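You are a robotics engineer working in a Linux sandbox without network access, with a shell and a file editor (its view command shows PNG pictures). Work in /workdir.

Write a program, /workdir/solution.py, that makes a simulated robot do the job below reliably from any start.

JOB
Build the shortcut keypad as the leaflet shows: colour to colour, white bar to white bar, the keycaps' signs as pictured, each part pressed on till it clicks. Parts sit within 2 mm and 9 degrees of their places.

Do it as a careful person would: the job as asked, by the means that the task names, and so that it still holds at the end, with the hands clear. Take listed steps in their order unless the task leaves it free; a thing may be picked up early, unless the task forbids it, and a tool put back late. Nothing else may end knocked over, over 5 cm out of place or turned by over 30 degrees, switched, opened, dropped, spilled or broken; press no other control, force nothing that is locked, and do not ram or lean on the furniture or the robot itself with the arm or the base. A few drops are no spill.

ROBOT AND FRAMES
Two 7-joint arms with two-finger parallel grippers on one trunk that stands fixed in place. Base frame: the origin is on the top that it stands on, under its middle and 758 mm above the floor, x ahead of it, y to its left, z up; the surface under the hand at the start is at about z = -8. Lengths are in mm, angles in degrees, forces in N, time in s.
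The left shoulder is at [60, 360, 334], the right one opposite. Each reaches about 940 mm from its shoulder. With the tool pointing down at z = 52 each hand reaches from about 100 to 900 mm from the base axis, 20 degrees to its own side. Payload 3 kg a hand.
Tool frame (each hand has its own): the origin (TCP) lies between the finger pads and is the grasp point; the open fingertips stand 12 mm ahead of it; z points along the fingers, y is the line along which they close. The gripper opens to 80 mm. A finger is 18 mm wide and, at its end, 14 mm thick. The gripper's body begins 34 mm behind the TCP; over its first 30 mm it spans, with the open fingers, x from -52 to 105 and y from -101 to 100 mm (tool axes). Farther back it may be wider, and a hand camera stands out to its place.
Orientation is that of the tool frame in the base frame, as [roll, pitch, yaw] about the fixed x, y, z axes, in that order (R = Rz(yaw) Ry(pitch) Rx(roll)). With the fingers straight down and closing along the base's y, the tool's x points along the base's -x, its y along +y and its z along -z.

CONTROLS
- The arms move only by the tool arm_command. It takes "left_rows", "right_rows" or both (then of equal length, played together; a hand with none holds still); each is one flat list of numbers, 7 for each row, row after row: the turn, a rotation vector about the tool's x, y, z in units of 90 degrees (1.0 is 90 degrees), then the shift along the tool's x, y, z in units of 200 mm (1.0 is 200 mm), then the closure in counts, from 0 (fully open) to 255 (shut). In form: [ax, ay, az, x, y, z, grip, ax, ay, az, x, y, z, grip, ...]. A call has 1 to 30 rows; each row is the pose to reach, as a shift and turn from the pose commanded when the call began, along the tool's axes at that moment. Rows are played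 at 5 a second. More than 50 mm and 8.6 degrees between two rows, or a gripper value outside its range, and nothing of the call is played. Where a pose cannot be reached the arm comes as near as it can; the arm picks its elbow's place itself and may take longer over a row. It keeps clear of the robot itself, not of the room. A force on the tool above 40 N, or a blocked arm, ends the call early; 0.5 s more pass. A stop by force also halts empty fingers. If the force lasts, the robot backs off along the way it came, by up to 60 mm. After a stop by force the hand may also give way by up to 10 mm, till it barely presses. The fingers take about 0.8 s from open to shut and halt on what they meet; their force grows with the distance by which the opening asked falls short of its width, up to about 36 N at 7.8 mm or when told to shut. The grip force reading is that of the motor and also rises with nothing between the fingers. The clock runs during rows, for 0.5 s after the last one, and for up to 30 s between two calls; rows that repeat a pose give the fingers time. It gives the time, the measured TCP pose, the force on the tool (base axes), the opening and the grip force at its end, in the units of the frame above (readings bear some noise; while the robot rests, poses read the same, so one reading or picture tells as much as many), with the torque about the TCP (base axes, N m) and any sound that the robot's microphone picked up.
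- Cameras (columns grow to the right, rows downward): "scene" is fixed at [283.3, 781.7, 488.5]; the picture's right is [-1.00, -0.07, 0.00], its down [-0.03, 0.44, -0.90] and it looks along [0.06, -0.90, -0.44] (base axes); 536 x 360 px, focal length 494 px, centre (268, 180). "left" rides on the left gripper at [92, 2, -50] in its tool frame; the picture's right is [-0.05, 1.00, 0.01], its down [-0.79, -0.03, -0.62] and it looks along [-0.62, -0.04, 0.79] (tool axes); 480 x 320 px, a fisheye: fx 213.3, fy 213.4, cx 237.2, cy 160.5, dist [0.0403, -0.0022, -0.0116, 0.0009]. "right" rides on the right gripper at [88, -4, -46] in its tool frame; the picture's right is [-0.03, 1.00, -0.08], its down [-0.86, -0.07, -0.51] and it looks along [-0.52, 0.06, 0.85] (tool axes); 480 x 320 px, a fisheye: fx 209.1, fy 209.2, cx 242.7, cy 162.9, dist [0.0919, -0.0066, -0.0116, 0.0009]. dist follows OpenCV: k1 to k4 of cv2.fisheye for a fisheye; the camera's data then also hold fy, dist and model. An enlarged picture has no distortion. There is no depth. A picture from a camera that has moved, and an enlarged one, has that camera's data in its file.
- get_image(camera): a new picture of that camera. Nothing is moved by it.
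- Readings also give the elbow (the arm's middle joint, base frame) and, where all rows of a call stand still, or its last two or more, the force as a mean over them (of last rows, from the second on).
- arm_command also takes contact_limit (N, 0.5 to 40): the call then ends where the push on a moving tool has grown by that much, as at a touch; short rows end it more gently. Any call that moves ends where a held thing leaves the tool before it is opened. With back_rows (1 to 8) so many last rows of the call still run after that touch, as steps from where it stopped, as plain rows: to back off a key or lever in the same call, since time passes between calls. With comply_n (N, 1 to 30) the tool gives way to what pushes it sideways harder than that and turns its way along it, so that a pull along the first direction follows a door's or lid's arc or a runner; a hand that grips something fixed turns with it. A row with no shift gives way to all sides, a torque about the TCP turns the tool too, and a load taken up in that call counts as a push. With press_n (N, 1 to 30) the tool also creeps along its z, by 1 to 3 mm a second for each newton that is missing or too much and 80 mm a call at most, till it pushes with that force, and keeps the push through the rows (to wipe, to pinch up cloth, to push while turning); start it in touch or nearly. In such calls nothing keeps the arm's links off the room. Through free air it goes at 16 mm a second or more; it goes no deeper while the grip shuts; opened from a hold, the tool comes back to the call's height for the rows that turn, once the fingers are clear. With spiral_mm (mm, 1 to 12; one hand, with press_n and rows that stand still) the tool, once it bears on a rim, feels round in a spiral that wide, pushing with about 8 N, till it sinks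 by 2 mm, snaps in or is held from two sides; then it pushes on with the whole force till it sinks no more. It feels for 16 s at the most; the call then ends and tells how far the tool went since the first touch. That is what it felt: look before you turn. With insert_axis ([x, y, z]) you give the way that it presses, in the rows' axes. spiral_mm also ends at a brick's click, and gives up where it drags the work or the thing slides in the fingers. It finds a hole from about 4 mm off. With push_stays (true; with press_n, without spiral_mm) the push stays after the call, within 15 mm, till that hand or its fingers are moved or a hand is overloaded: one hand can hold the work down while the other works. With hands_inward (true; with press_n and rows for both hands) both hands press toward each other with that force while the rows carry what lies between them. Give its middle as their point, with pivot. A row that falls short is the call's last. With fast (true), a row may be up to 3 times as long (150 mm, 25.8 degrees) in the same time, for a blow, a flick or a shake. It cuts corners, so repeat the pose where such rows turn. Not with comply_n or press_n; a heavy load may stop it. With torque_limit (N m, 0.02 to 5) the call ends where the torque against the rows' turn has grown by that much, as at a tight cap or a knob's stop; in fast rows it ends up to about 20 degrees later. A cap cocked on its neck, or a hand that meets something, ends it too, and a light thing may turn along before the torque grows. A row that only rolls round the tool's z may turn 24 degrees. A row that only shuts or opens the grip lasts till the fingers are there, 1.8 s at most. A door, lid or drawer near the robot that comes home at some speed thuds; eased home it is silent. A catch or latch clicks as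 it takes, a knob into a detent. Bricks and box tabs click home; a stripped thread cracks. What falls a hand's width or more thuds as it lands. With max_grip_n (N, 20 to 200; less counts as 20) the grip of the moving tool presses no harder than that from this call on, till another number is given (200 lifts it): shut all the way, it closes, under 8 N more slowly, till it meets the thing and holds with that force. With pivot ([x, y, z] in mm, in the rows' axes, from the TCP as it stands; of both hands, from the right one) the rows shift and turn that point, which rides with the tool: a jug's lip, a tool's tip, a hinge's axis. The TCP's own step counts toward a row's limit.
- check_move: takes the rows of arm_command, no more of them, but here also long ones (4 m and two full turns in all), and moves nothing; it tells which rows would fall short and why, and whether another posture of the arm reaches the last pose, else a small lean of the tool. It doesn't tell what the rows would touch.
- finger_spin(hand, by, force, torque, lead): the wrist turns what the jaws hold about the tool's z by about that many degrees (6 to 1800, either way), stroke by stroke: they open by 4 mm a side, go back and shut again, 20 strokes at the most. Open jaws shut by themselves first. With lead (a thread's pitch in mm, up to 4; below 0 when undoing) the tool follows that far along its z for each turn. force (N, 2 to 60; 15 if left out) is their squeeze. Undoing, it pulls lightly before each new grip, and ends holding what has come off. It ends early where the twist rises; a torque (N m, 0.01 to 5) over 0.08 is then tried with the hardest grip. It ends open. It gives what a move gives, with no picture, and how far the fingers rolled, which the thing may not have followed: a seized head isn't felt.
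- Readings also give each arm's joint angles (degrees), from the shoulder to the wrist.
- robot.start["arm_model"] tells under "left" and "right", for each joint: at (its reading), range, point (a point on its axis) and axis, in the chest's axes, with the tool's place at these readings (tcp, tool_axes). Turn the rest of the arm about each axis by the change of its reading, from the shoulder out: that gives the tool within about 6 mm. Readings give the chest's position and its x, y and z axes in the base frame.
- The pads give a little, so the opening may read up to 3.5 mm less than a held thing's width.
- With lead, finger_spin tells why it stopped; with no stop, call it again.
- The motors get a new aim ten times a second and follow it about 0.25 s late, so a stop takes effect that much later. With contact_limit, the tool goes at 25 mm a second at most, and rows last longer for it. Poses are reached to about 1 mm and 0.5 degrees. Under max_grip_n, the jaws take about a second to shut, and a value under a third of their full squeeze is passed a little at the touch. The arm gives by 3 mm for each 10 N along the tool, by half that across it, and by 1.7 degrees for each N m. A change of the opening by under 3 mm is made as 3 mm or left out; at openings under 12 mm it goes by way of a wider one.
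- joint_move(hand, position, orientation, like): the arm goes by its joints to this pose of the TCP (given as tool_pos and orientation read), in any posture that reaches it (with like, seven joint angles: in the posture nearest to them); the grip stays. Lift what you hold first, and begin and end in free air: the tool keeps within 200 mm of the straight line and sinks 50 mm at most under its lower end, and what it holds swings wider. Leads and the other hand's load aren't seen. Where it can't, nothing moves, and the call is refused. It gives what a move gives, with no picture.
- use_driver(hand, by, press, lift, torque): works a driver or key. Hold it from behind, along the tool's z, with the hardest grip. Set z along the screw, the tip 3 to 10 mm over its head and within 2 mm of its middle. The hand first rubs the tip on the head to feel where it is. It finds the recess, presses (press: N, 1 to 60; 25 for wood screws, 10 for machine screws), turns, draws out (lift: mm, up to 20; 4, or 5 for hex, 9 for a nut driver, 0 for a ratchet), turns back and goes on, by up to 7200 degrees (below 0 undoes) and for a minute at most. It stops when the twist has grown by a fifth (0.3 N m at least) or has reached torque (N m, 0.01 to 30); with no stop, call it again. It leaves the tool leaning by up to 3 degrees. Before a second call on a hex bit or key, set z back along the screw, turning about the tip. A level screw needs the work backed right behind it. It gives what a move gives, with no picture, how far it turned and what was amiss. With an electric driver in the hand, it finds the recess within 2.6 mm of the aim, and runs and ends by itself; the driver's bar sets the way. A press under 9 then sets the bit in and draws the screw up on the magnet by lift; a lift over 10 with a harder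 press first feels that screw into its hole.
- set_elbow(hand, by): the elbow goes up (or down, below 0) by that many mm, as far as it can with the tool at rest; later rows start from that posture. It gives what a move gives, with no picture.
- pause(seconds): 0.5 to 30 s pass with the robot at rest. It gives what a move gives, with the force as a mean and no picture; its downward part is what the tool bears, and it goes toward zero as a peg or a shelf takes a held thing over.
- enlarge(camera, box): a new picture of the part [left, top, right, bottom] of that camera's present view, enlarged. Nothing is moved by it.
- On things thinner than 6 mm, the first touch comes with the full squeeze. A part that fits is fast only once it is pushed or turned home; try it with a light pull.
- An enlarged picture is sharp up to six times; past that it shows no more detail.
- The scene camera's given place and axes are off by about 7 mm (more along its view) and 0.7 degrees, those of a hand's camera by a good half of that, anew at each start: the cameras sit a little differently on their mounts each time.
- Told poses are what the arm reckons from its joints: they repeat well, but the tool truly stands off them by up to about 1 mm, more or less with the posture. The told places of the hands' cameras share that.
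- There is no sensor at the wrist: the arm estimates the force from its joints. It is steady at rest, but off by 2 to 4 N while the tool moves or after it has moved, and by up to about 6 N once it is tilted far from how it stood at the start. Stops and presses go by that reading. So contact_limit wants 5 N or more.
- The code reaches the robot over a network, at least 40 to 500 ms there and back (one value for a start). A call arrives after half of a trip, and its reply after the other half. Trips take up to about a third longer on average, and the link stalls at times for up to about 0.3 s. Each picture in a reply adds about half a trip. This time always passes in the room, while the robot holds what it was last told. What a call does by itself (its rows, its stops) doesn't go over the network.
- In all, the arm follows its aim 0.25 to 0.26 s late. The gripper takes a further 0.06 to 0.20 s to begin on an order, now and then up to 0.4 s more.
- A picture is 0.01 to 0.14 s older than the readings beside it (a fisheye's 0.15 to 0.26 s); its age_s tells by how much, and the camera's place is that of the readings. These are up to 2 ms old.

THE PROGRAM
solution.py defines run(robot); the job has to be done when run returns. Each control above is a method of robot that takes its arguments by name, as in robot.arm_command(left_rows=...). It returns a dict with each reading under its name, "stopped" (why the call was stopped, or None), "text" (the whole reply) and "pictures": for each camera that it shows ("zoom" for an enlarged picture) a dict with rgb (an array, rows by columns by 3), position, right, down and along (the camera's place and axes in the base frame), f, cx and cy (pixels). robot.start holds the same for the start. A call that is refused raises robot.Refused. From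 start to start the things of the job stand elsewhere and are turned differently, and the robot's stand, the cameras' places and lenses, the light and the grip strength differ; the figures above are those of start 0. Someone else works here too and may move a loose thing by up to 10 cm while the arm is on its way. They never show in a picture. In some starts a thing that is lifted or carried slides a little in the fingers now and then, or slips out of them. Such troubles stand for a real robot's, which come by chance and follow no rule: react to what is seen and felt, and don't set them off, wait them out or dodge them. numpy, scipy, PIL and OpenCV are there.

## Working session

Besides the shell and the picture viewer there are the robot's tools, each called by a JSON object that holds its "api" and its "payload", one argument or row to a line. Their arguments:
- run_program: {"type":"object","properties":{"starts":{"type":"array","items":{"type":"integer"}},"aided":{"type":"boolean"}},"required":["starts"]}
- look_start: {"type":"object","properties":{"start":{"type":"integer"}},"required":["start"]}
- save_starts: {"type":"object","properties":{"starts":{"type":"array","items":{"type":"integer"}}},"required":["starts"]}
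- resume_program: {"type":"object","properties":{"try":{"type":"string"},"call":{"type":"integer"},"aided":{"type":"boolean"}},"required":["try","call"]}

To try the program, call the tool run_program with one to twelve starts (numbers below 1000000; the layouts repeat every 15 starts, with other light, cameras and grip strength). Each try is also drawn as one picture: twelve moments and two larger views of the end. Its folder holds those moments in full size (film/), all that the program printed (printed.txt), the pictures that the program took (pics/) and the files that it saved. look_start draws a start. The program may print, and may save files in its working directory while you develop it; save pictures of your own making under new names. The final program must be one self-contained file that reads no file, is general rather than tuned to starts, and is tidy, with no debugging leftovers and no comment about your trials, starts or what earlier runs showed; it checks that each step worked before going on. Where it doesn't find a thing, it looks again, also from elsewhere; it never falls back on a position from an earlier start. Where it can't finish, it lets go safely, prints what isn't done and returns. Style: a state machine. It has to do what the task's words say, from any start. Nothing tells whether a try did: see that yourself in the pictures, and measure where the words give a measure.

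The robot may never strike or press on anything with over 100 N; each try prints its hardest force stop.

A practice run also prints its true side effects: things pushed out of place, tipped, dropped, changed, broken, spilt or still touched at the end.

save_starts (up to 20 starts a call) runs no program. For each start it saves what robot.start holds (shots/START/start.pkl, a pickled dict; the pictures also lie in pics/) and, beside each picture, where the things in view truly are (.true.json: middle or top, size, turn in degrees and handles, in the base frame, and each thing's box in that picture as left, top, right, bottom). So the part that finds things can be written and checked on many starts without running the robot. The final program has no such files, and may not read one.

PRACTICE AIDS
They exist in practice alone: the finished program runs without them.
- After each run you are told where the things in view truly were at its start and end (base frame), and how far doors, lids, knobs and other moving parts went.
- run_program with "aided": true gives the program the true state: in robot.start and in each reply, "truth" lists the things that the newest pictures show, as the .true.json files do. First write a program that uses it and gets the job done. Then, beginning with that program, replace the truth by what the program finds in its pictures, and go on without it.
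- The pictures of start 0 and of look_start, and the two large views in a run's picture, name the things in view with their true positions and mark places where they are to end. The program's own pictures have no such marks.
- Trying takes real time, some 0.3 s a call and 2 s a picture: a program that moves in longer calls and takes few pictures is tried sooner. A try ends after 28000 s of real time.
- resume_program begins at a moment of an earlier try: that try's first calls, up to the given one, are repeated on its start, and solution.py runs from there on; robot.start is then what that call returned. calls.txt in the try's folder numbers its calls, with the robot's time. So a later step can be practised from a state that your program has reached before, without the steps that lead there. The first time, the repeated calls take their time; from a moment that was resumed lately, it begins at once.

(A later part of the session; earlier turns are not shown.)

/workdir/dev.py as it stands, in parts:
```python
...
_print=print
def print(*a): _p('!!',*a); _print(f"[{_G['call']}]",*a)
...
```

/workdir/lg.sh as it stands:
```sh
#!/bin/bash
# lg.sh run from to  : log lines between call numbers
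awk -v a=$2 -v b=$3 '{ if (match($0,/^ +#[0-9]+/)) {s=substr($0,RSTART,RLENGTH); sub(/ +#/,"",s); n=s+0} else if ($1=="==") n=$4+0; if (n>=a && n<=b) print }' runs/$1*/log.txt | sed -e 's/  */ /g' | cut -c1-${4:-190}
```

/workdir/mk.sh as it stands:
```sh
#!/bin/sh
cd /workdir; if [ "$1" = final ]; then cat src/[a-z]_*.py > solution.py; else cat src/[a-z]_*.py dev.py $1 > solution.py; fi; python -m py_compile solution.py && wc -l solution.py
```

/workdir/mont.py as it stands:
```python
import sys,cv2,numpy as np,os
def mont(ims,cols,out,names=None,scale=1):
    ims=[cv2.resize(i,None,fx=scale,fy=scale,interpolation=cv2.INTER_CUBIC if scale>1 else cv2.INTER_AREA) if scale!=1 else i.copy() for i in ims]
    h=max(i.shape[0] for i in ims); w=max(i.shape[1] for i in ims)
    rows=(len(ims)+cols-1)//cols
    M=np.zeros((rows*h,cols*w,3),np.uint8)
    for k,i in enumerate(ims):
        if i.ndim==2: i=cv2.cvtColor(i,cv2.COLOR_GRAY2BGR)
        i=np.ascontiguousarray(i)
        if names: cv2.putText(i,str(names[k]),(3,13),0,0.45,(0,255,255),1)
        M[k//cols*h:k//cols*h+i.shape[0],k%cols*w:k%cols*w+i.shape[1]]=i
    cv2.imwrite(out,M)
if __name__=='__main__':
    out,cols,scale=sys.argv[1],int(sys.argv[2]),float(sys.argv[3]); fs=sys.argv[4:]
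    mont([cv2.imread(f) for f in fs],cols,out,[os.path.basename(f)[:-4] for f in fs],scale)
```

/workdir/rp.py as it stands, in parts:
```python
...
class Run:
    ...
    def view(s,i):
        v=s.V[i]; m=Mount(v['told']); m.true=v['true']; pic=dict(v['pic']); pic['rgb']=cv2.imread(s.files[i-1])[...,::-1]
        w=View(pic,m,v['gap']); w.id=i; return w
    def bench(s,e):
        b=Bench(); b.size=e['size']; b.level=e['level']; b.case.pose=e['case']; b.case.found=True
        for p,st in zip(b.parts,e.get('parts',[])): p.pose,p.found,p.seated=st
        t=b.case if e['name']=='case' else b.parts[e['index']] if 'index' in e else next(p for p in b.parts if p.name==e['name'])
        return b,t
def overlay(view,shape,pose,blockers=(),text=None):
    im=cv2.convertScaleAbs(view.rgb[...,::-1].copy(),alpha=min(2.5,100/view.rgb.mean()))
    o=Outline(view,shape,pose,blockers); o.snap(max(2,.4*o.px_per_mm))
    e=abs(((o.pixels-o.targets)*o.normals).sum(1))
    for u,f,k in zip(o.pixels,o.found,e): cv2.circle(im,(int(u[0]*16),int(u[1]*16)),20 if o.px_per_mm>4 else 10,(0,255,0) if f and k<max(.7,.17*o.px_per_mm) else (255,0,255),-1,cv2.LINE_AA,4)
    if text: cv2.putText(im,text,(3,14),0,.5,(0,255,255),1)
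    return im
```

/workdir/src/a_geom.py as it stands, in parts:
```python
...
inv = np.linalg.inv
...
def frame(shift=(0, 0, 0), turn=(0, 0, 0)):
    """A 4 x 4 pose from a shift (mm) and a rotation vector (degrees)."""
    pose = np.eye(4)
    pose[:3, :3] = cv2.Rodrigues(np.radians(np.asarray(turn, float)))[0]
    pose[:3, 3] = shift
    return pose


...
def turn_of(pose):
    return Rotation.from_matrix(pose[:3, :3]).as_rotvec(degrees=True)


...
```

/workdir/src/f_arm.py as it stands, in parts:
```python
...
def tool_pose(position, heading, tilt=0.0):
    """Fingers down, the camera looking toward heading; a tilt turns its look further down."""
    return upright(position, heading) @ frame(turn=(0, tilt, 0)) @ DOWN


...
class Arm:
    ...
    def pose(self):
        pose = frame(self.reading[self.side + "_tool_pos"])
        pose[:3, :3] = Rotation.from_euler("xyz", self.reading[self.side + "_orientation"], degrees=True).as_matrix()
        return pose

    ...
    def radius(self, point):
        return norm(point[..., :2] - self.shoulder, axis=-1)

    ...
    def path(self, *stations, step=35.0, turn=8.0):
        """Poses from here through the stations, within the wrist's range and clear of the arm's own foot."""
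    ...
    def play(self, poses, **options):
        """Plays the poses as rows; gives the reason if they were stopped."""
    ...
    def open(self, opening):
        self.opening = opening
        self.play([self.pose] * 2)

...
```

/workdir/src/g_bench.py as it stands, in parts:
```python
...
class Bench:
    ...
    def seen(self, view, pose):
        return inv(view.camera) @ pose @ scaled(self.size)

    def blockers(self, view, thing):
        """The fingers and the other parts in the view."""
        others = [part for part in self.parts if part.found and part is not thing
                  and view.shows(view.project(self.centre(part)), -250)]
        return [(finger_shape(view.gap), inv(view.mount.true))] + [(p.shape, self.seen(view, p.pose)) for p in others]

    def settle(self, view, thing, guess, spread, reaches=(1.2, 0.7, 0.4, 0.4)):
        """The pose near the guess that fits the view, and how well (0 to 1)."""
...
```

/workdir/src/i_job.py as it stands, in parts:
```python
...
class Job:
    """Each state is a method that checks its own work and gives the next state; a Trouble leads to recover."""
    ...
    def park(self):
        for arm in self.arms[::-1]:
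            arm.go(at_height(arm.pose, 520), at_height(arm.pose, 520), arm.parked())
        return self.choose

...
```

View /workdir/v/a.jpg

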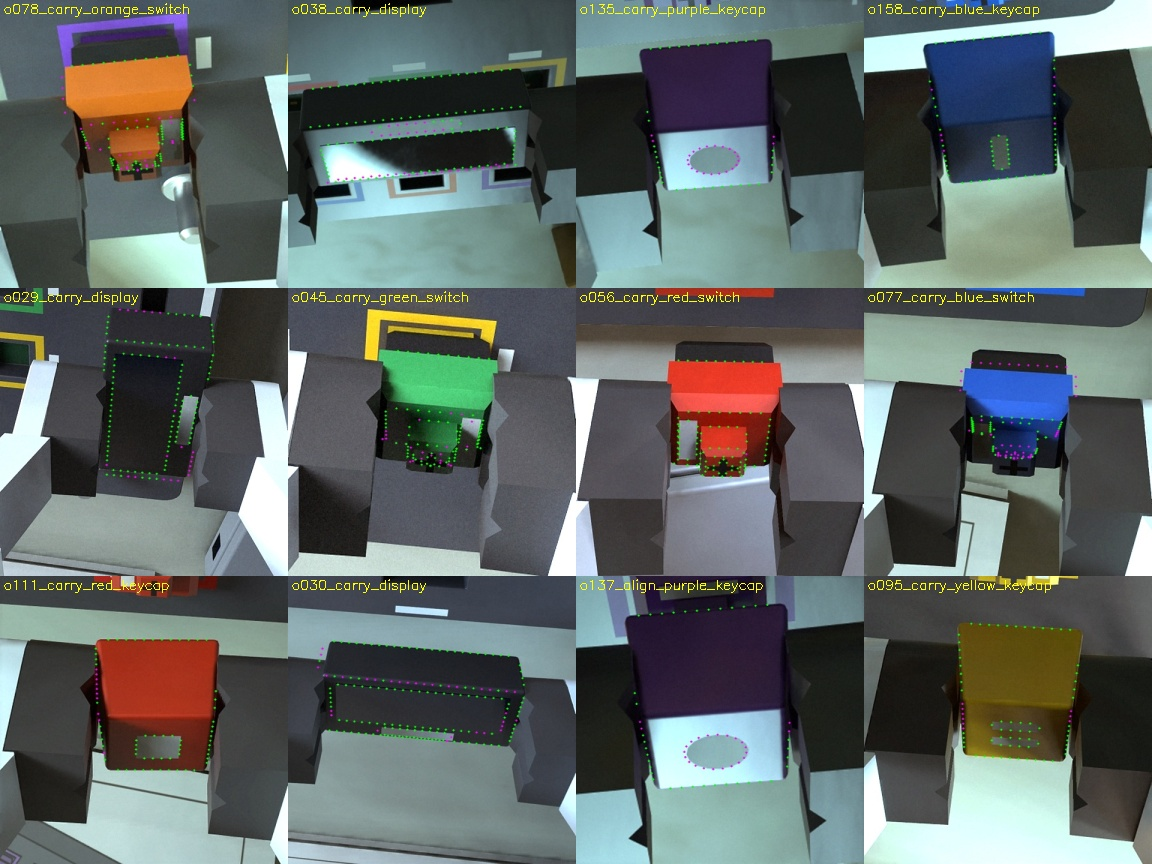

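```bash
cd /workdir && cat > t7.py <<'E'
exec(open('rp.py').read())
ims=[]
for d,vs in (('023_start19',(78,107,109,119,135,158)),('023_start16',(29,45,47)),('023_start20',(56,)),('023_start21',(77,79,111)),('023_start30',(30,))):
    R=Run(d)
    for vi in vs:
        e=next(e for e in R.log if e['view']==vi); v=R.view(vi); b,t=R.bench(e)
        g=e['guess']; res=[]; t0=time.time()
        for dx in np.arange(-5,5.1,1):
          for dz in (-2,0,2):
            s=v.tool@frame((dx,0,dz))@inv(v.tool)@g
            res.append(b.settle(v,t,s,(3,3,3,2,2,2)))
        p,q=max(res,key=lambda r:r[1])
        print(d,vi,t.name,'guess',(inv(v.tool)@g)[:3,3],'best',(inv(v.tool)@p)[:3,3],'tilt',turn_of(inv(v.tool)@p@inv(g)@v.tool).round(1),round(q,2),f'{(time.time()-t0)/33:.3f}')
        ims.append(overlay(v,t.shape,b.seen(v,p),b.blockers(v,t),f'{d} {vi}'))
for i,im in enumerate(ims): cv2.imwrite(f'v/t{i:02d}.jpg',im)
E
rm -f v/t*.jpg; python t7.py; python mont.py v/a.jpg 4 0.6 v/t??.jpg
```

```text
023_start19 78 orange switch guess [ 0.23  0.21 17.94] best [ 2.3  -0.13 17.63] tilt [ 0.1  0.2 -0. ] 0.95 0.012
023_start19 107 green keycap guess [-0.04  0.07 11.74] best [ 0.16 -0.14 13.29] tilt [-0.6  0.2 -0.1] 0.92 0.009
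023_start19 109 green keycap guess [ 1.96  0.17 11.89] best [-0.12 -0.15 13.51] tilt [-0.5  0.5 -0.2] 0.91 0.009
023_start19 119 green keycap guess [-0.41 -0.32 12.8 ] best [ 0.29 -0.09 12.8 ] tilt [-1.1  1.4 -1.1] 0.94 0.009
023_start19 135 purple keycap guess [ 0.59 -0.34 12.37] best [ 2.04 -0.14 11.88] tilt [-1.   2.5 -0.4] 0.54 0.009
023_start19 158 blue keycap guess [ 0.14  0.05 11.82] best [-0.49 -0.16 13.78] tilt [ 0.3 -0.2  0.3] 0.97 0.008
023_start16 29 display guess [-0.33 -0.16 18.55] best [-1.08 -0.29 22.74] tilt [ 0.1 -0.1 -0.1] 0.95 0.010
023_start16 45 green switch guess [ 0.02  0.5  18.12] best [ 0.03 -0.37 18.35] tilt [ 0.  -0.1 -0.2] 0.96 0.011
023_start16 47 green switch guess [ 0.23  0.36 18.23] best [ 0.06 -0.37 18.32] tilt [-0.  -0.2  0.1] 0.93 0.011
023_start20 56 red switch guess [ 0.13 -0.32 19.26] best [ 0.18  0.32 18.04] tilt [-0.2 -0.  -0.1] 0.99 0.010
023_start21 77 blue switch guess [ 0.65 -0.23 18.97] best [ 0.44  0.22 17.88] tilt [0.2 0.2 0.5] 0.91 0.010
023_start21 79 blue switch guess [ 0.52  0.12 18.89] best [ 0.37  0.17 17.95] tilt [-0.   0.2  0.1] 0.93 0.011
023_start21 111 red keycap guess [-0.02 -0.48 12.66] best [ 0.8   0.34 11.09] tilt [ 3.9  0.3 -0.7] 1.0 0.009
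023_start30 30 display guess [ 0.3   0.23 19.58] best [-0.19 -0.48 20.04] tilt [ 0.3 -1.5  0.4] 0.99 0.011
```

View /workdir/v/a.jpg

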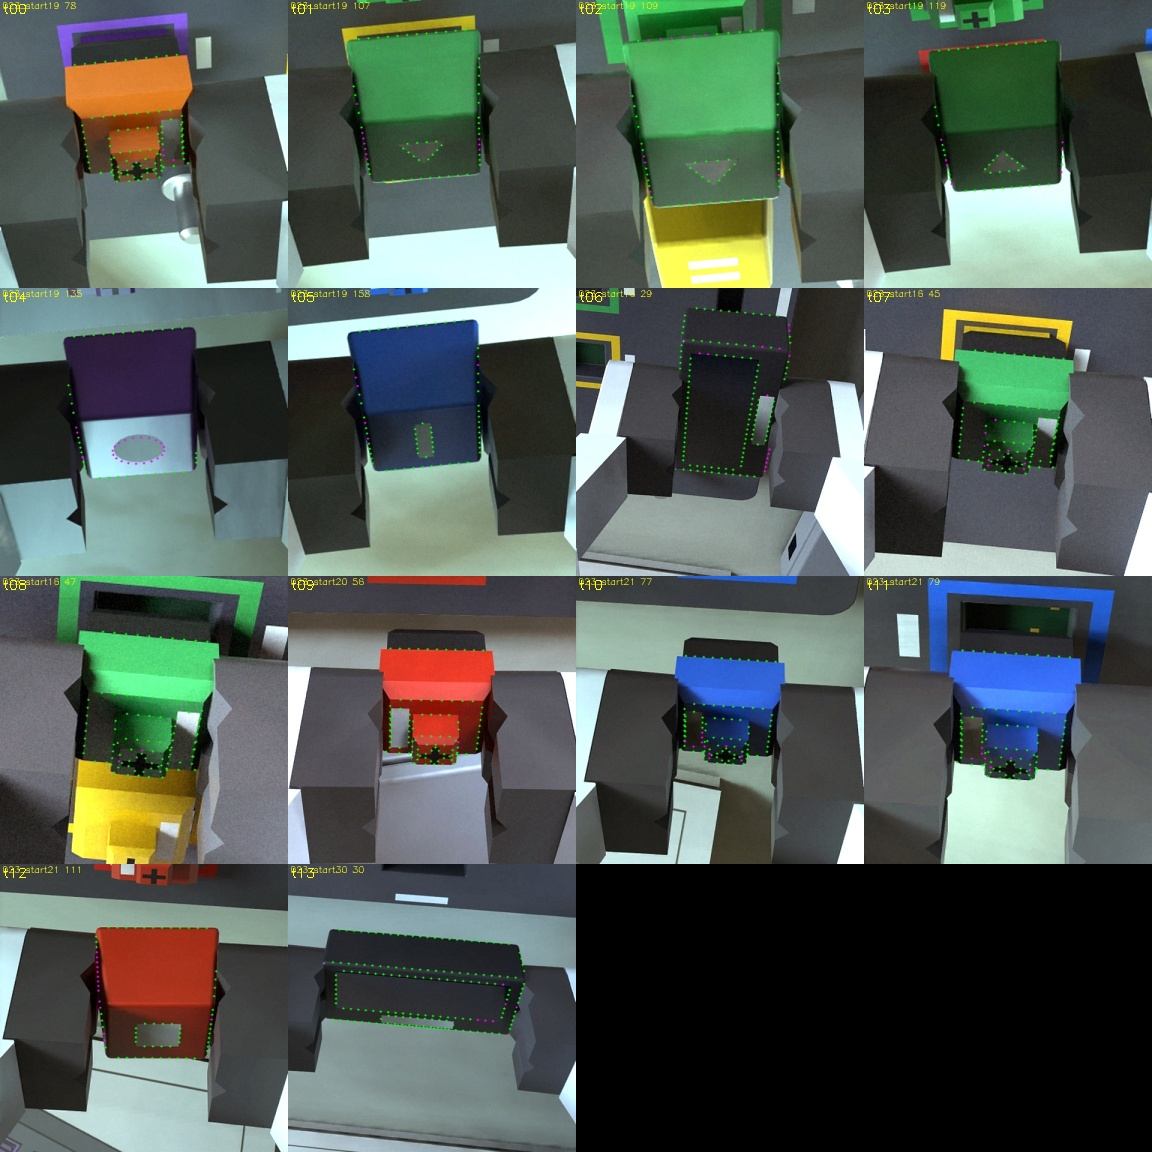

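```bash
cd /workdir && echo S19; ./lg.sh 023_start19 48 56 170; ./lg.sh 023_start19 645 668 150 | grep -v PART; echo S20;  ./lg.sh 023_start20 44 54 200; ./lg.sh 023_start20 196 216 150; echo S21; ./lg.sh 023_start21 48 54 150; ./lg.sh 023_start21 292 300 150
```

```text
S19
== touch call 48 t=52 real=53 left 
 #49 2r [190.6, 78.2, 141.9] F [-0.7, 0.0, -1.3] gap 0.0 
 #52 6r [219.8, 75.1, 38.9] F [-1.1, 0.6, 0.9] gap 0.0 
 #53 10r [220.1, 75.6, 31.4] F [-3.0, 4.2, 15.6] gap 0.0 
 TOUCH 1.38 19.7
 #54 4r [220.3, 75.3, 60.6] F [-0.1, -0.1, 0.4] gap 0.0 
!! Setback in touch: the arm fell short of its pose
== recover call 54 t=60 real=59 left 
 #55 2r [220.7, 75.5, 64.4] F [-1.3, 0.5, 0.0] gap 0.0 
== survey call 55 t=62 real=59 left 
== approach call 646 t=671 real=746 right knob
 #649 11r [326.6, -200.4, 105.1] F [0.5, 0.3, -0.9] gap 29.6 
 find v186 knob q=0.80 [ 300.92 -244.01 23.33][-0. 0. -0.] d [-0.48 1.41 -0.97][-0. -0. -0.] 
 #651 4r [301.0, -243.9, 55.1] F [-0.9, 0.7, -0.5] gap 29.6 
 find v187 knob q=0.80 [ 300.77 -243.93 22.94][-0. 0. -0.] d [-0.15 0.08 -0.39][-0. -0. 0.] 
== grip call 652 t=676 real=750 right knob
 CENTRE 0.6 [ 300.77 -243.92 37.92] calls 0 first [0.23 0.02] left [0.23 0.02]
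 #653 10r {'contact_limit': 5} [300.8, -243.7, 40.9] F [-0.3, 0.3, -0.3] gap 29.5 ['stopped in row 9 (right hand): the force on the tool changed by as
!! Setback in grip: the way down to the knob is blocked
== recover call 653 t=679 real=752 right knob
 #654 3r [300.9, -244.2, 64.1] F [-0.8, -0.1, -1.1] gap 29.6 
== prepare call 654 t=680 real=753 right knob
 PLAN cost 0.0 right yaw 330 rest None twist 19 radius 267 hand 38 fingers [29.24 99. ]
== approach call 656 t=680 real=753 right knob
 #659 7r [300.2, -193.8, 106.2] F [0.0, 0.4, -1.4] gap 29.6 
 find v188 knob q=0.74 [ 300.9 -244.29 23.58][-0. -0. -0.] d [ 0.13 -0.36 0.64][-0. -0. 0.] 
 #661 4r [301.7, -244.7, 54.9] F [-0.3, 0.3, 0.5] gap 29.6 
 find v189 knob q=0.87 [ 300.91 -243.75 22.84][-0. -0. -0.] d [ 0.01 0.54 -0.75][ 0. -0. -0.] 
== grip call 662 t=685 real=757 right knob
 #663 3r [300.5, -242.8, 55.0] F [0.2, -0.3, 0.2] gap 29.6 
 #664 3r [300.6, -243.7, 55.2] F [-0.3, -0.3, 0.3] gap 29.6 
 CENTRE 0.6 [ 300.91 -243.74 37.81] calls 2 first [ 0.79 -0.96] left [-0.31 0.04]
 #665 10r {'contact_limit': 5} [300.4, -243.7, 40.7] F [-0.5, -0.5, -0.8] gap 29.6 ['stopped in row 9 (right hand): the force on the tool changed by a
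!! Setback in grip: the way down to the knob is blocked
== recover call 665 t=690 real=760 right knob
 #666 3r [300.7, -244.6, 63.9] F [-0.1, -0.4, -2.2] gap 29.6 
== prepare call 666 t=691 real=761 right knob
 PLAN cost 0.0 right yaw 30 rest None twist -41 radius 267 hand 54 fingers [29.2 99. ]
== approach call 668 t=691 real=761 right knob
S20
 #47 9r [287.9, 225.0, 163.2] F [-0.4, -1.4, -2.1] gap 80.0 
 find v14 case q=1.00 [270.59 202.11 25.55][ 0. 0.3 -107.2] d [ 10.05 -7. -21.62][-0.2 0.2 0. ] 
 settle v14 case q=1.00 [270.6 202.11 25.55][ 0. 0.3 -107.2] d [-0. 0. 0.][-0. 0. -0.] 
 CAL 6 [-0.52 0.87 6.46][-0.1 0.3 0. ] 1.015715312880487 17.84674535110295
== touch call 48 t=63 real=63 right 
 #49 2r [287.9, 225.0, 163.2] F [-0.4, -1.4, -2.1] gap 0.0 
 #52 7r [264.2, 212.2, 99.6] F [-0.2, -1.3, -0.8] gap 0.0 ['the right forearm leant on something, up to 37 N', 'hardest press of base, trunk or arm so far: 33 N', 'stopped in row 4 (right hand): the a
!! Setback in touch: stopped in row 4 (right hand): the arm was blocked (forearm on something outside); the commanded pose is now the measured one
== recover call 52 t=68 real=65 right 
 #53 2r [264.0, 212.2, 99.7] F [0.0, -1.0, -0.8] gap 0.0 ['the right forearm leant on something, up to 12 N', 'hardest press of base, trunk or arm so far: 33 N']
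== survey call 53 t=69 real=66 right 
 #196 5r [277.6, 227.3, 36.8] F [0.8, -2.8, 0.8] gap 14.0 ['hardest press of base, trunk or arm so far: 33 N']
 find v57 case q=0.88 [267.48 197. 17.89][ -0. 0. -107.2] d [-0.28 -0.33 0.04][-0. 0. 0.] 
 settle v58 red switch q=1.00 [277.51 227.06 18.6 ][ 0.2 -0.1 -106.9] d [ 0.02 0.04 -0.03][ 0.1 -0.1 0. ] hue 0.00
 #199 3r [277.6, 227.2, 37.3] F [0.8, -2.2, 0.3] gap 14.0 ['hardest press of base, trunk or arm so far: 33 N']
 #200 3r [277.0, 227.0, 37.0] F [0.5, -0.9, 0.1] gap 14.0 ['hardest press of base, trunk or arm so far: 33 N']
 #201 3r [276.5, 227.2, 37.4] F [-0.1, -1.4, 0.3] gap 14.0 ['hardest press of base, trunk or arm so far: 33 N']
 CENTRE 0.25 [277.09 227.26 30.93] calls 3 first [0.51 0.04] left [-0.59 -0.06]
== press call 201 t=256 real=258 right red switch
 #202 6r [277.0, 227.9, 35.5] F [-1.4, -4.8, 8.0] gap 14.0 ['hardest press of base, trunk or arm so far: 33 N']
 #203 6r {'press_n': 12, 'spiral_mm': 2} [274.5, 227.7, 30.6] F [-7.0, -3.2, 9.9] gap 14.0 ['the right tool went since the first touch: [-2.6, -0.2, -
 #204 4r [274.7, 227.8, 30.5] F [-6.1, -2.2, 13.3] gap 14.0 ['hardest press of base, trunk or arm so far: 33 N']
 #205 4r [274.7, 227.8, 30.5] F [-6.8, -4.4, 17.7] gap 14.0 ['hardest press of base, trunk or arm so far: 33 N']
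 #206 4r [274.7, 227.8, 30.4] F [-7.7, -6.7, 22.2] gap 14.0 ['hardest press of base, trunk or arm so far: 33 N']
 #207 4r [274.8, 228.0, 30.1] F [-8.1, -8.4, 26.3] gap 14.4 ['hardest press of base, trunk or arm so far: 33 N']
 #208 3r [274.8, 228.0, 30.1] F [-8.9, -10.4, 29.3] gap 14.4 ['hardest press of base, trunk or arm so far: 33 N']
 #209 10r [274.9, 228.0, 30.3] F [-5.1, -1.4, 11.4] gap 14.4 ['hardest press of base, trunk or arm so far: 33 N']
 #210 2r [274.6, 228.0, 30.5] F [-0.1, -0.2, 0.6] gap 24.4 ['hardest press of base, trunk or arm so far: 33 N']
 #211 4r [276.8, 226.1, 58.2] F [0.4, -0.6, -0.8] gap 24.4 ['hardest press of base, trunk or arm so far: 33 N']
!! Setback in press: the arm fell short of its pose
== recover call 211 t=289 real=305 right red switch
 #212 2r [276.8, 226.3, 62.1] F [-0.6, -0.1, -1.8] gap 24.4 ['hardest press of base, trunk or arm so far: 33 N']
== prepare call 212 t=290 real=306 right red switch
 PLAN cost 0.0 right yaw 0 rest None twist -41 radius 626 hand 60 fingers [24.43 7.59]
== approach call 214 t=290 real=307 right red switch
S21
 #48 2r [255.3, 99.1, 131.2] F [-1.3, 1.7, 0.5] gap 0.0 
 #51 6r [295.7, 130.3, 33.3] F [0.3, 0.3, 5.8] gap 0.0 
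 #52 10r [295.3, 130.4, 25.0] F [-0.5, 4.0, 20.1] gap 0.0 
 TOUCH 0.7 13.3
 #53 4r [296.0, 130.7, 54.3] F [-1.2, 1.7, 2.1] gap 0.0 
!! Setback in touch: the arm fell short of its pose
== recover call 53 t=59 real=58 left 
 #54 2r [295.9, 130.6, 58.0] F [-0.2, 2.2, 2.1] gap 0.0 
== survey call 54 t=60 real=59 left 
 #292 15r [335.2, -247.4, 99.3] F [0.1, 1.6, 2.8] gap 26.3 
 find v84 yellow keycap q=0.95 [ 312.02 -203.55 18.04][-0. -0. 28.9] d [ 1.48 -0.22 -2.08][-0. -0. -0.4] hue 0.00
 #294 4r [311.7, -203.6, 49.6] F [0.5, 0.1, 2.7] gap 26.3 
 find v85 yellow keycap q=0.97 [ 312.01 -203.85 16.98][-0. 0. 28.7] d [-0.16 -0.26 -1.06][ 0. 0. -0.2] hue 0.01
== grip call 295 t=304 real=317 left yellow keycap
 CENTRE 0.6 [ 312.01 -203.84 29.36] calls 0 first [-0.31 0.24] left [-0.31 0.24]
 #296 10r {'contact_limit': 5} [311.6, -204.3, 29.3] F [-0.6, -0.6, 1.2] gap 26.3 
 #297 2r [312.1, -205.5, 33.2] F [0.7, 0.2, 8.6] gap 14.0 
 #298 4r [311.8, -203.3, 54.2] F [-0.1, 0.5, 3.0] gap 14.0 
!! Setback in grip: the arm fell short of its pose
== recover call 298 t=309 real=322 left yellow keycap
 #299 2r [312.1, -203.9, 58.6] F [-0.4, 1.1, 2.3] gap 14.0 
== set_down call 299 t=310 real=323 left yellow keycap
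```

```bash
cd /workdir && echo S16; grep -E "PLAN|^== (prepare|calibrate)" runs/023_start16/log.txt | sed -e 's/  */ /g' | cut -c1-130 | head -20; ./lg.sh 023_start16 255 269 220 | grep -v settle; echo S18; ./lg.sh 023_start18 66 142 200 | grep -vE "settle|find v|PART|CENTRE"
```

```text
S16
== calibrate call 24 t=29 real=40 right 
== prepare call 68 t=68 real=77 right display
 PLAN cost 0.0 right yaw 0 rest None twist 79 radius 388 hand 78 fingers [25.57 4.13]
== prepare call 100 t=104 real=110 right yellow switch
 PLAN cost 0.0 right yaw 0 rest None twist 90 radius 328 hand 83 fingers [24.06 14.79]
== prepare call 132 t=139 real=147 right green switch
 PLAN cost 0.0 right yaw 0 rest None twist -43 radius 298 hand 94 fingers [24.06 8.56]
== prepare call 164 t=171 real=185 right red switch
 PLAN cost 0.3 right yaw 0 rest None twist -29 radius 280 hand 75 fingers [24.06 3.83]
== prepare call 195 t=200 real=219 right purple switch
 PLAN cost 1.6 right yaw 0 rest None twist 50 radius 225 hand 38 fingers [24.06 13.36]
== prepare call 196 t=200 real=220 right purple switch
 PLAN cost 2.2 right yaw 0 rest None twist -130 radius 225 hand 38 fingers [24.06 13.36]
== prepare call 197 t=200 real=220 right purple switch
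 PLAN cost 4.1 left yaw 0 rest None twist 36 radius 740 hand 38 fingers [24.06 13.36]
== calibrate call 203 t=209 real=226 left purple switch
== prepare call 228 t=233 real=246 left purple switch
 PLAN cost 0.1 left yaw 0 rest None twist 36 radius 740 hand 38 fingers [24.06 13.36]
== prepare call 261 t=268 real=296 left orange switch
 PLAN cost 4.0 right yaw 0 rest None twist 6 radius 330 hand 99 fingers [24.06 19.06]
 #255 4r [341.9, -186.1, 22.1] F [-3.1, 9.9, 26.2] gap 13.8 
 #256 3r [341.9, -186.1, 22.1] F [-3.5, 10.8, 28.4] gap 13.8 
 #257 10r [341.9, -186.1, 22.1] F [-0.1, 2.4, 9.3] gap 13.8 
 #258 2r [341.8, -185.8, 22.2] F [-1.2, 1.4, 1.1] gap 23.8 ['heard: snap']
 #259 4r [341.5, -185.5, 50.9] F [-1.4, 0.4, -1.1] gap 23.8 
== check call 259 t=268 real=295 left purple switch
 find v70 case q=0.98 [ 298.85 -159. 8.97][-0. -0. 20.2] d [-0.26 0.11 0.06][-0. -0. 0.] 
 STAND purple switch -0.01 [-0.11 0.23 0.18][-0. 0. 0.2]
== prepare call 261 t=268 real=296 left orange switch
 PLAN cost 4.0 right yaw 0 rest None twist 6 radius 330 hand 99 fingers [24.06 19.06]
 check: left hand would fall short: row 10 (row 10: the arm is stretched; short by 19.0 mm and 5.0 degrees; no clear posture reaches the last pose from here; it does with the tool turned by [-26.0, 0.0, 14.0]
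 check: left hand would fall short: row 10, 11 (row 10: the arm is stretched; short by 18.0 mm and 4.0 degrees; no clear posture reaches the last pose from here; it does with the tool turned by [-26.0, 0.0, 1
 #266 13r [366.2, -325.0, 237.2] F [-2.4, -0.1, -0.4] gap 79.6 
 #267 30r [365.5, -322.8, 256.5] F [-2.0, 0.9, 1.1] gap 79.6 
!! Setback in prepare: row 1 steps farther than a row can; nothing moved
== recover call 268 t=273 real=300 left orange switch
 #269 2r [365.4, -322.8, 256.8] F [-1.7, 1.0, 1.1] gap 79.6 
== prepare call 269 t=274 real=301 left orange switch
 PLAN cost 4.0 right yaw 0 rest None twist 6 radius 330 hand 99 fingers [24.06 19.06]
 check: left hand would fall short: row 1, 2 (row 1: the arm is stretched; short by 11.0 mm and 0.0 degrees; no clear posture reaches the last pose from here; it does with the tool turned by [-26.0, 0.0, 14.0
 check: left hand would fall short: row 1, 2, 3, 4 (row 1: the arm is stretched; short by 11.0 mm and 0.0 degrees; no clear posture reaches the last pose from here; it does with the tool turned by [-26.0, 0.0
S18
== prepare call 73 t=69 real=82 right display
 PLAN cost 3.8 right yaw 0 rest None twist -19 radius 404 hand 63 fingers [49.58 9.84]
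 check: right hand would fall short: row 16, 17, 18 (row 16: joint 4 at its end (1 is at the shoulder); short by 17.0 mm and 0.0 degrees; another posture of the arm reaches the last pose)
== prepare call 75 t=69 real=85 right display
 PLAN cost 6.7 right yaw 0 rest None twist 71 radius 404 hand 8 fingers [28.38 5.28]
 check: right hand would fall short: row 21, 22, 23 (row 21: joint 4 at its end (1 is at the shoulder); short by 19.0 mm and 0.0 degrees; another posture of the arm reaches the last pose)
== prepare call 77 t=69 real=87 right display
 PLAN cost 7.8 right yaw None rest [ 373.03 -467.54 17.7 ][ 0. 0. 120.] twist -19 radius 404 hand 63 fingers [49.58 9.84]
== approach call 79 t=69 real=88 right display
 #82 10r [497.4, -462.3, 98.9] F [-1.6, 0.9, 3.2] gap 49.9 
 #84 4r [448.3, -468.6, 48.6] F [0.0, 0.1, 2.8] gap 49.9 
== prepare call 85 t=82 real=93 right display
 PLAN cost 6.8 right yaw 0 rest None twist -110 radius 403 hand 11 fingers [28.38 4.36]
 check: right hand would fall short: row 20, 21, 22 (row 20: joint 4 at its end (1 is at the shoulder); short by 29.0 mm and 0.0 degrees; another posture of the arm reaches the last pose)
== prepare call 87 t=82 real=95 right display
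 PLAN cost 7.8 right yaw None rest [ 373.03 -467.54 17.7 ][ 0. 0. 120.] twist -20 radius 403 hand 66 fingers [49.58 9.49]
== approach call 89 t=82 real=98 right display
 #92 7r [496.4, -461.2, 98.8] F [-1.1, 0.0, 1.7] gap 49.9 
 #94 4r [448.1, -469.8, 49.1] F [-1.1, -0.3, 2.8] gap 49.9 
== grip call 95 t=89 real=101 right display
 #96 3r [447.1, -468.8, 49.5] F [-1.2, -0.3, 2.2] gap 49.9 
 #97 3r [448.5, -469.5, 49.5] F [-1.6, -0.2, 1.8] gap 49.9 
 #98 3r [447.4, -469.3, 48.9] F [-1.6, -0.6, 3.0] gap 49.9 
 #99 10r {'contact_limit': 5} [447.4, -469.5, 36.3] F [-1.7, 0.9, 3.3] gap 49.9 
 #100 2r [447.4, -469.5, 36.3] F [-1.8, 0.8, 3.5] gap 40.0 
 #101 3r [446.9, -469.9, 58.0] F [-0.8, 0.0, 0.6] gap 40.0 
== set_down call 101 t=98 real=109 right display
 #103 6r [372.4, -467.4, 43.9] F [-0.1, -0.1, 3.3] gap 40.0 
 #104 9r {'contact_limit': 5} [373.4, -467.2, 37.4] F [0.0, 0.4, 2.8] gap 40.0 
 #105 2r [373.3, -467.2, 37.4] F [0.1, 0.1, 2.9] gap 40.0 
 #106 2r [373.3, -467.2, 37.4] F [0.2, 0.2, 3.0] gap 47.0 
 #107 3r [373.2, -466.6, 58.1] F [-1.2, 0.1, 1.2] gap 47.0 
== prepare call 107 t=105 real=117 right display
 PLAN cost 4.9 right yaw 0 rest None twist -177 radius 331 hand 65 fingers [46.98 2.72]
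 check: right hand would fall short: row 16, 17, 18, 19, 20, 21, 22 (row 16: joint 4 at its end (1 is at the shoulder); short by 10.0 mm and 11.0 degrees; another posture of the arm reaches the last p
== prepare call 109 t=105 real=119 right display
 PLAN cost 9.8 right yaw None rest [ 405.03 -323.54 17.7 ][ 0. 0. 90.] twist 3 radius 331 hand 99 fingers [46.98 2.72]
== approach call 111 t=105 real=120 right display
 #114 5r [416.5, -442.7, 98.7] F [-1.6, 1.0, 2.3] gap 47.0 
 #116 4r [374.3, -467.4, 48.4] F [-0.7, 1.6, 2.9] gap 47.0 
== grip call 117 t=112 real=124 right display
 #118 3r [373.4, -468.3, 48.6] F [-0.6, 1.6, 1.5] gap 47.0 
 #119 10r {'contact_limit': 5} [373.6, -468.0, 35.5] F [-1.4, 0.7, 2.9] gap 47.0 
 #120 2r [373.6, -467.9, 35.4] F [-1.1, 0.8, 3.0] gap 40.0 
 #121 3r [373.0, -468.4, 57.9] F [-1.8, 0.3, 1.1] gap 40.0 
== set_down call 121 t=119 real=130 right display
 #123 8r [405.7, -323.1, 44.5] F [-0.7, 0.6, 2.7] gap 40.0 
 #124 9r {'contact_limit': 5} [405.4, -323.4, 37.4] F [-1.0, 1.7, 3.1] gap 40.0 
 #125 2r [405.7, -323.4, 38.3] F [-1.4, 1.7, 1.7] gap 40.0 
 #126 2r [405.7, -323.5, 38.3] F [-1.4, 1.9, 1.9] gap 49.9 
 #127 3r [404.9, -323.5, 56.9] F [-0.1, 1.5, 0.8] gap 49.9 
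== prepare call 127 t=127 real=139 right display
 PLAN cost 6.8 left yaw 0 rest None twist 108 radius 766 hand 57 fingers [49.58 9.22]
 #130 11r [392.1, -321.5, 309.4] F [-0.4, 1.5, -1.0] gap 80.0 
 #131 16r [209.6, -360.8, 699.7] F [-0.4, 1.3, 0.9] gap 80.0 
== calibrate call 131 t=135 real=143 left display
 check: left hand would fall short: row 18, 19, 20 (row 18: the arm would meet the other arm; short by 26.0 mm and 0.0 degrees; another posture of the arm reaches the last pose)
 check: left hand would fall short: row 6, 7, 8, 9, 10, 11, 12, 13, 14, 15, 16, 17, 18, 19, 20, 21, 22 (row 6: the arm is stretched; short by 68.0 mm and 0.0 degrees; another posture of the arm reache
 check: left hand would fall short: row 19, 20, 21 (row 19: the arm would meet the other arm; short by 29.0 mm and 0.0 degrees; another posture of the arm reaches the last pose)
 check: left hand would fall short: row 5, 6, 7, 8, 9, 10, 11, 12, 13, 14, 15, 16, 17, 18, 19, 20, 21, 22 (row 5: the arm is stretched; short by 35.0 mm and 0.0 degrees; another posture of the arm rea
 check: left hand would fall short: row 15, 16, 17, 20, 21, 22 (row 15: the arm would meet the other arm; short by 35.0 mm and 13.0 degrees; another posture of the arm reaches the last pose)
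 check: left hand would fall short: row 6, 7, 8, 9, 10, 11, 12, 13, 14, 15, 16, 17, 18, 19, 20, 21, 22, 23 (row 6: the arm is stretched; short by 102.0 mm and 0.0 degrees; another posture of the arm r
 check: left hand would fall short: row 12, 13, 14, 15, 16, 17, 18, 19, 20, 21, 22, 23, 24, 25, 26 (row 12: the arm is stretched; short by 7.0 mm and 3.0 degrees; another posture of the arm reaches th
 check: left hand would fall short: row 6, 7, 8, 9, 10, 11, 12, 13, 14, 15, 16, 17, 18, 19, 20, 21, 22, 23, 24, 25, 26 (row 6: the arm is stretched; short by 45.0 mm and 0.0 degrees; another posture o
!! Setback in calibrate: no way leads there
== recover call 140 t=135 real=148 left display
 #141 2r [209.3, 360.1, 699.7] F [-0.9, 0.7, -1.0] gap 80.0 
== calibrate call 141 t=136 real=149 left display
 check: left hand would fall short: row 18, 19, 20 (row 18: the arm would meet the other arm; short by 26.0 mm and 0.0 degrees; another posture of the arm reaches the last pose)
 check: left hand would fall short: row 6, 7, 8, 9, 10, 11, 12, 13, 14, 15, 16, 17, 18, 19, 20, 21, 22 (row 6: the arm is stretched; short by 68.0 mm and 0.0 degrees; another posture of the arm reache
 check: left hand would fall short: row 19, 20, 21 (row 19: the arm would meet the other arm; short by 29.0 mm and 0.0 degrees; another posture of the arm reaches the last pose)
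 check: left hand would fall short: row 5, 6, 7, 8, 9, 10, 11, 12, 13, 14, 15, 16, 17, 18, 19, 20, 21, 22 (row 5: the arm is stretched; short by 35.0 mm and 0.0 degrees; another posture of the arm rea
 check: left hand would fall short: row 15, 16, 17, 20, 21, 22 (row 15: the arm would meet the other arm; short by 35.0 mm and 13.0 degrees; another posture of the arm reaches the last pose)
 check: left hand would fall short: row 6, 7, 8, 9, 10, 11, 12, 13, 14, 15, 16, 17, 18, 19, 20, 21, 22, 23 (row 6: the arm is stretched; short by 102.0 mm and 0.0 degrees; another posture of the arm r
 check: left hand would fall short: row 12, 13, 14, 15, 16, 17, 18, 19, 20, 21, 22, 23, 24, 25, 26 (row 12: the arm is stretched; short by 7.0 mm and 3.0 degrees; another posture of the arm reaches th
 check: left hand would fall short: row 6, 7, 8, 9, 10, 11, 12, 13, 14, 15, 16, 17, 18, 19, 20, 21, 22, 23, 24, 25, 26 (row 6: the arm is stretched; short by 45.0 mm and 0.0 degrees; another posture o
!! Setback in calibrate: no way leads there
```

View /workdir/runs/023_start20/film.png

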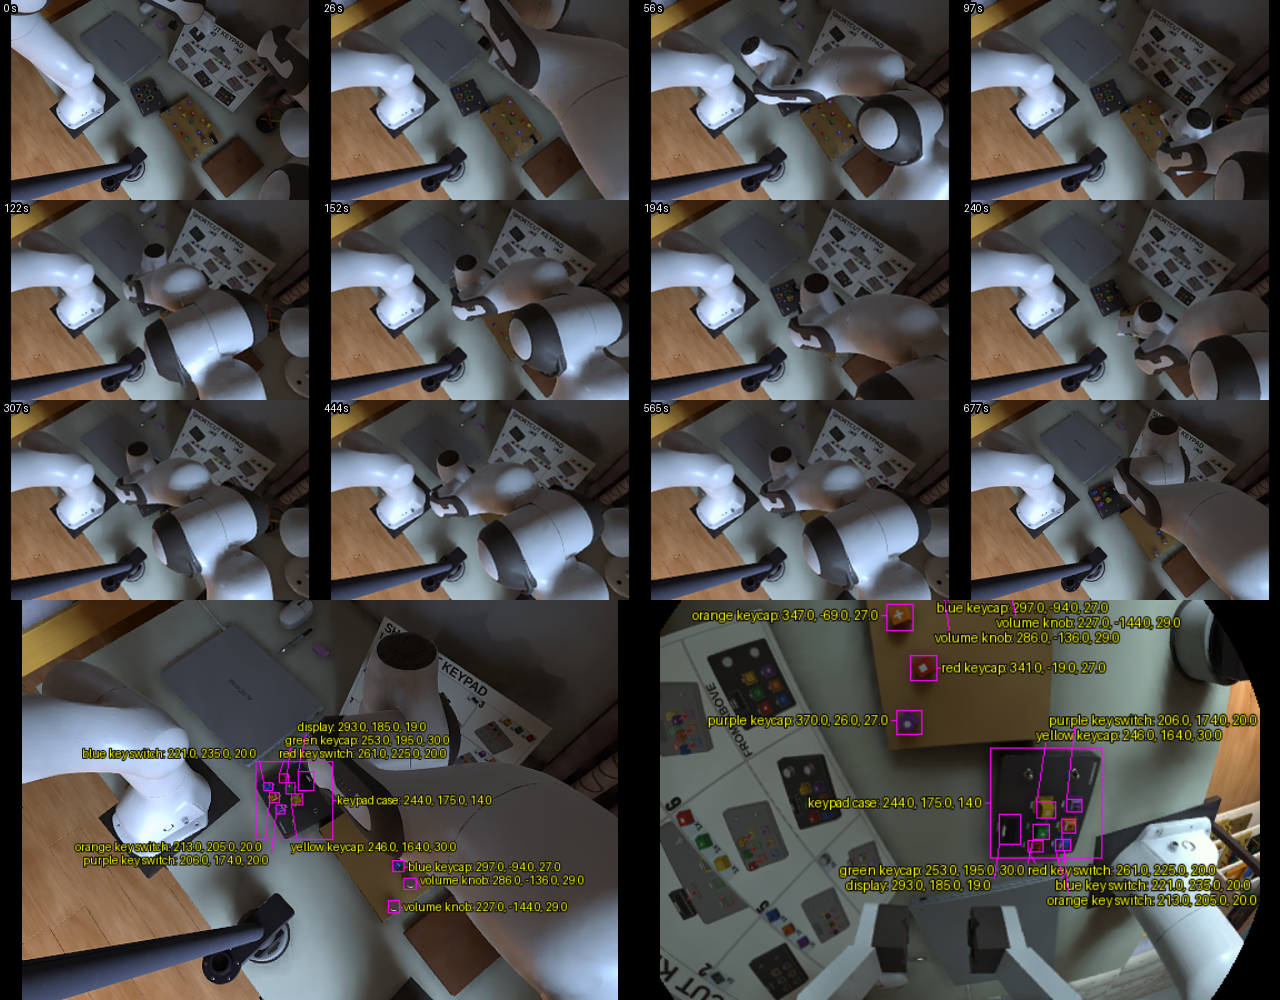

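```bash
cd /workdir && ./lg.sh 023_start30 305 316 260 | grep -vE "settle|find v|PART|CENTRE" | head -12;  ./lg.sh 023_start30 398 425 230 | grep -vE "settle|PART|CENTRE"; cat > x2.py <<'E'
def run(robot):
    j=Job(robot); j.park(); a=j.arms[1]
    m=robot.start['arm_model']['right']
    for k in m: _print(k,np.round(np.array(m[k]),2).tolist())
    def st(t): _print(t,a.pose[:3,3],'r',a.radius(a.pose[:3,3]).round(),a.reading['right_joint angles'],a.reading['right_elbow'],a.reading['stopped'])
    def at(r,z,h=0,b=45): return tool_pose((60+r*np.cos(np.radians(b)),-360+r*np.sin(np.radians(b)),z),h)
    def go(p):
        a.play(a.path(p,p)); st('go')
    st('park')
    go(at(300,450)); go(at(300,90)); go(at(260,90)); go(at(200,90)); go(at(260,90))
    for by in (-5,-10):
        a.reading=robot.set_elbow(hand='right',by=by); st('elbow')
        go(at(260,93)); go(at(200,90)); go(at(180,90)); go(at(260,90))
    go(at(350,90)); go(at(200,90)); go(at(350,90,90)); go(at(350,90,0)); go(at(200,90))
    go(at(300,90)); a.reading=robot.set_elbow(hand='right',by=100); st('elbow up')
E
./mk.sh x2.py
```

```text
 #305 10r {'contact_limit': 5} [132.0, -130.5, 33.9] F [-0.7, 2.8, 0.1] gap 19.1 
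 #306 2r [132.0, -130.5, 33.9] F [-0.6, 2.8, 0.0] gap 13.9 
 #307 3r [132.3, -130.7, 56.1] F [0.2, 1.3, -1.3] gap 13.9 
== carry call 307 t=327 real=335 right blue switch
 check: right hand would fall short: row 1, 2, 3, 7 (row 1: joint 4 at its end (1 is at the shoulder); short by 20.0 mm and 0.0 degrees; another posture of the arm reaches the last pose)
 check: right hand would fall short: row 1, 2, 16 (row 1: joint 4 at its end (1 is at the shoulder); short by 20.0 mm and 0.0 degrees; another posture of the arm reaches the last pose)
 check: right hand would fall short: row 1, 2, 3, 4, 5, 6, 7, 12 (row 1: joint 4 at its end (1 is at the shoulder); short by 28.0 mm and 0.0 degrees; another posture of the arm reaches the last pose)
 check: right hand would fall short: row 1, 2, 3, 15 (row 1: joint 4 at its end (1 is at the shoulder); short by 63.0 mm and 0.0 degrees; another posture of the arm reaches the last pose)
 check: right hand would fall short: row 1, 2, 3, 4, 5, 6, 8 (row 1: joint 4 at its end (1 is at the shoulder); short by 60.0 mm and 0.0 degrees; another posture of the arm reaches the last pose)
 check: right hand would fall short: row 1, 2, 3, 4, 5, 6, 7, 23 (row 1: joint 4 at its end (1 is at the shoulder); short by 26.0 mm and 0.0 degrees; another posture of the arm reaches the last pose)
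 check: right hand would fall short: row 13 (row 13: the arm would meet the robot's body; short by 35.0 mm and 0.0 degrees; another posture of the arm reaches the last pose)
 check: right hand would fall short: row 6 (row 6: the arm would meet the robot's body; short by 10.0 mm and 4.0 degrees; another posture of the arm reaches the last pose)
== prepare call 398 t=415 real=430 right green keycap
 PLAN cost 3.0 right yaw None rest [ 184.16 -126.22 16.42][ -0. -0. -120.] twist 41 radius 347 hand 52 fingers [26.28 34.84]
== approach call 400 t=415 real=430 right green keycap
 #403 9r [108.0, -9.1, 97.6] F [0.1, 1.1, -0.5] gap 27.3 
 find v103 green keycap q=0.96 [155.26 -26.16 16.15][ -0. 0. -109.4] d [-0.03 -0.31 -0.61][-0. -0. 0.3] hue 0.02
 #405 4r [155.8, -25.7, 47.5] F [-0.1, 1.7, -1.3] gap 27.3 
 find v104 green keycap q=0.99 [156.03 -26.73 15.8 ][ 0. 0. -109.4] d [ 0.28 0.92 -0.35][ 0. 0. -0.] hue 0.09
== grip call 406 t=420 real=435 right green keycap
 #407 3r [155.8, -27.4, 48.1] F [0.8, 1.3, -0.6] gap 27.3 
 #408 3r [155.5, -26.4, 47.9] F [-0.5, 1.4, -1.2] gap 27.3 
 #409 3r [156.3, -27.3, 48.0] F [0.9, 1.0, 0.2] gap 27.3 
 #410 10r {'contact_limit': 5} [156.2, -26.9, 33.3] F [0.1, 1.5, -1.0] gap 27.3 
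!! Setback in grip: the way down to the green keycap is blocked
== recover call 410 t=426 real=439 right green keycap
 #411 3r [156.8, -26.7, 56.8] F [0.7, 1.5, -0.6] gap 27.3 
== prepare call 411 t=427 real=439 right green keycap
 PLAN cost 7.0 right yaw None rest [ 184.16 -126.22 16.42][ -0. -0. -120.] twist 42 radius 347 hand 52 fingers [26.28 34.21]
== approach call 413 t=427 real=440 right green keycap
 #416 5r [109.0, -10.9, 98.2] F [-0.1, 0.6, -1.5] gap 27.3 
 find v105 green keycap q=0.96 [155.28 -26.37 16.13][ -0. 0. -109.5] d [-0.1 -0.83 0.33][-0. -0. -0.2] hue 0.01
 #418 4r [155.5, -26.0, 48.1] F [0.8, 1.3, -0.3] gap 27.3 
 find v106 green keycap q=0.99 [155.7 -26.54 15.7 ][ 0. 0. -109.4] d [ 0.03 0.45 -0.43][0. 0. 0.1] hue 0.09
== grip call 419 t=431 real=443 right green keycap
 #420 10r {'contact_limit': 5} [155.3, -26.2, 34.5] F [0.2, 0.2, 0.5] gap 27.3 
!! Setback in grip: the way down to the green keycap is blocked
== recover call 420 t=434 real=444 right green keycap
 #421 3r [154.9, -26.4, 56.1] F [0.8, 1.7, -0.8] gap 27.3 
== prepare call 421 t=435 real=445 right green keycap
 PLAN cost 7.0 left yaw None rest [256.16 -62.22 16.42][ 0. 0. -60.] twist -78 radius 398 hand 52 fingers [26.28 34.58]
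 #424 24r [194.1, -6.5, 313.3] F [0.6, 2.3, -0.2] gap 80.0 
 #425 19r [210.2, -325.9, 679.5] F [0.1, 1.1, -0.9] gap 80.0 
!! Setback in prepare: the arm fell short of its pose
== recover call 425 t=445 real=451 right green keycap
1582 solution.py
```

{"api": "run_program", "payload": {
  "starts": [18]
}}

```text
start 18: the program crashed; ended at 11 s after 2 calls; force stops 0; side effects: none; picture: runs/024_start18/film.png
truly, at the start (base frame, mm): keypad case middle [260.0, -185.0, 9.0], turned 100.0 degrees; red key switch middle [308.0, -315.0, 24.0], turned 5.0 degrees; red keycap middle [418.0, -397.0, 22.0], turned -143.0 degrees; green key switch middle [371.0, -310.0, 24.0], turned 130.0 degrees; green keycap middle [451.0, -412.0, 22.0], turned -77.0 degrees; yellow key switch middle [335.0, -412.0, 24.0], turned -157.0 degrees; yellow keycap middle [430.0, -291.0, 22.0], turned 135.0 degrees; blue key switch middle [325.0, -371.0, 24.0], turned -46.0 degrees; blue keycap middle [386.0, -432.0, 22.0], turned 132.0 degrees; orange key switch middle [332.0, -442.0, 24.0], turned 86.0 degrees; orange keycap middle [370.0, -344.0, 22.0], turned 88.0 degrees; purple key switch middle [434.0, -343.0, 24.0], turned -159.0 degrees; purple keycap middle [379.0, -376.0, 22.0], turned 100.0 degrees; volume knob middle [339.0, -476.0, 24.0], turned -39.0 degrees; volume knob middle [405.0, -480.0, 24.0], turned -166.0 degrees; display middle [447.0, -469.0, 23.0], turned 100.0 degrees
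truly, at the end (base frame, mm): keypad case middle [260.0, -185.0, 9.0], turned 100.0 degrees; red key switch middle [308.0, -315.0, 24.0], turned 5.0 degrees; red keycap middle [418.0, -397.0, 22.0], turned -143.0 degrees; green key switch middle [371.0, -310.0, 24.0], turned 130.0 degrees; green keycap middle [451.0, -412.0, 22.0], turned -77.0 degrees; yellow key switch middle [335.0, -412.0, 24.0], turned -157.0 degrees; yellow keycap middle [430.0, -291.0, 22.0], turned 135.0 degrees; blue key switch middle [325.0, -371.0, 24.0], turned -46.0 degrees; blue keycap middle [386.0, -432.0, 22.0], turned 132.0 degrees; orange key switch middle [332.0, -442.0, 24.0], turned 86.0 degrees; orange keycap middle [370.0, -344.0, 22.0], turned 88.0 degrees; purple key switch middle [434.0, -343.0, 24.0], turned -159.0 degrees; purple keycap middle [379.0, -376.0, 22.0], turned 100.0 degrees; volume knob middle [339.0, -476.0, 24.0], turned -39.0 degrees; volume knob middle [405.0, -480.0, 24.0], turned -166.0 degrees; display middle [447.0, -469.0, 23.0], turned 100.0 degrees
at [-20.54, -27.75, -0.16, 144.76, -0.04, 62.99, -20.66]
range [[-164.0, 164.0], [-99.0, 99.0], [-164.0, 164.0], [6.0, 174.0], [-164.0, 164.0], [-33.0, 179.0], [-209.0, 119.0]]
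point [[60.0, -360.0, 0.0], [60.0, -360.0, 0.0], [-77.8, -308.4, 279.7], [-9.5, -334.2, 318.1], [345.7, -468.1, 217.2], [345.7, -468.1, 217.2], [428.0, -499.1, 110.2]]
axis [[0.0, 0.0, 1.0], [0.35, 0.94, 0.0], [-0.44, 0.16, 0.88], [0.35, 0.94, 0.0], [0.83, -0.31, -0.45], [0.35, 0.94, 0.0], [0.0, 0.0, -1.0]]
Traceback (most recent call last):
numpy._core._exceptions._UFuncOutputCastingError: Cannot cast ufunc 'multiply' output from dtype('float64') to dtype('bool') with casting rule 'same_kind'

During handling of the above exception, another exception occurred:

Traceback (most recent call last):
  File "solution.py", line 1571, in run
    for k in m: _print(k,np.round(np.array(m[k]),2).tolist())
                         ~~~~~~~~^^^^^^^^^^^^^^^^^^
numpy._core._exceptions._UFuncOutputCastingError: Cannot cast ufunc 'multiply' output from dtype('float64') to dtype('bool') with casting rule 'same_kind'
```

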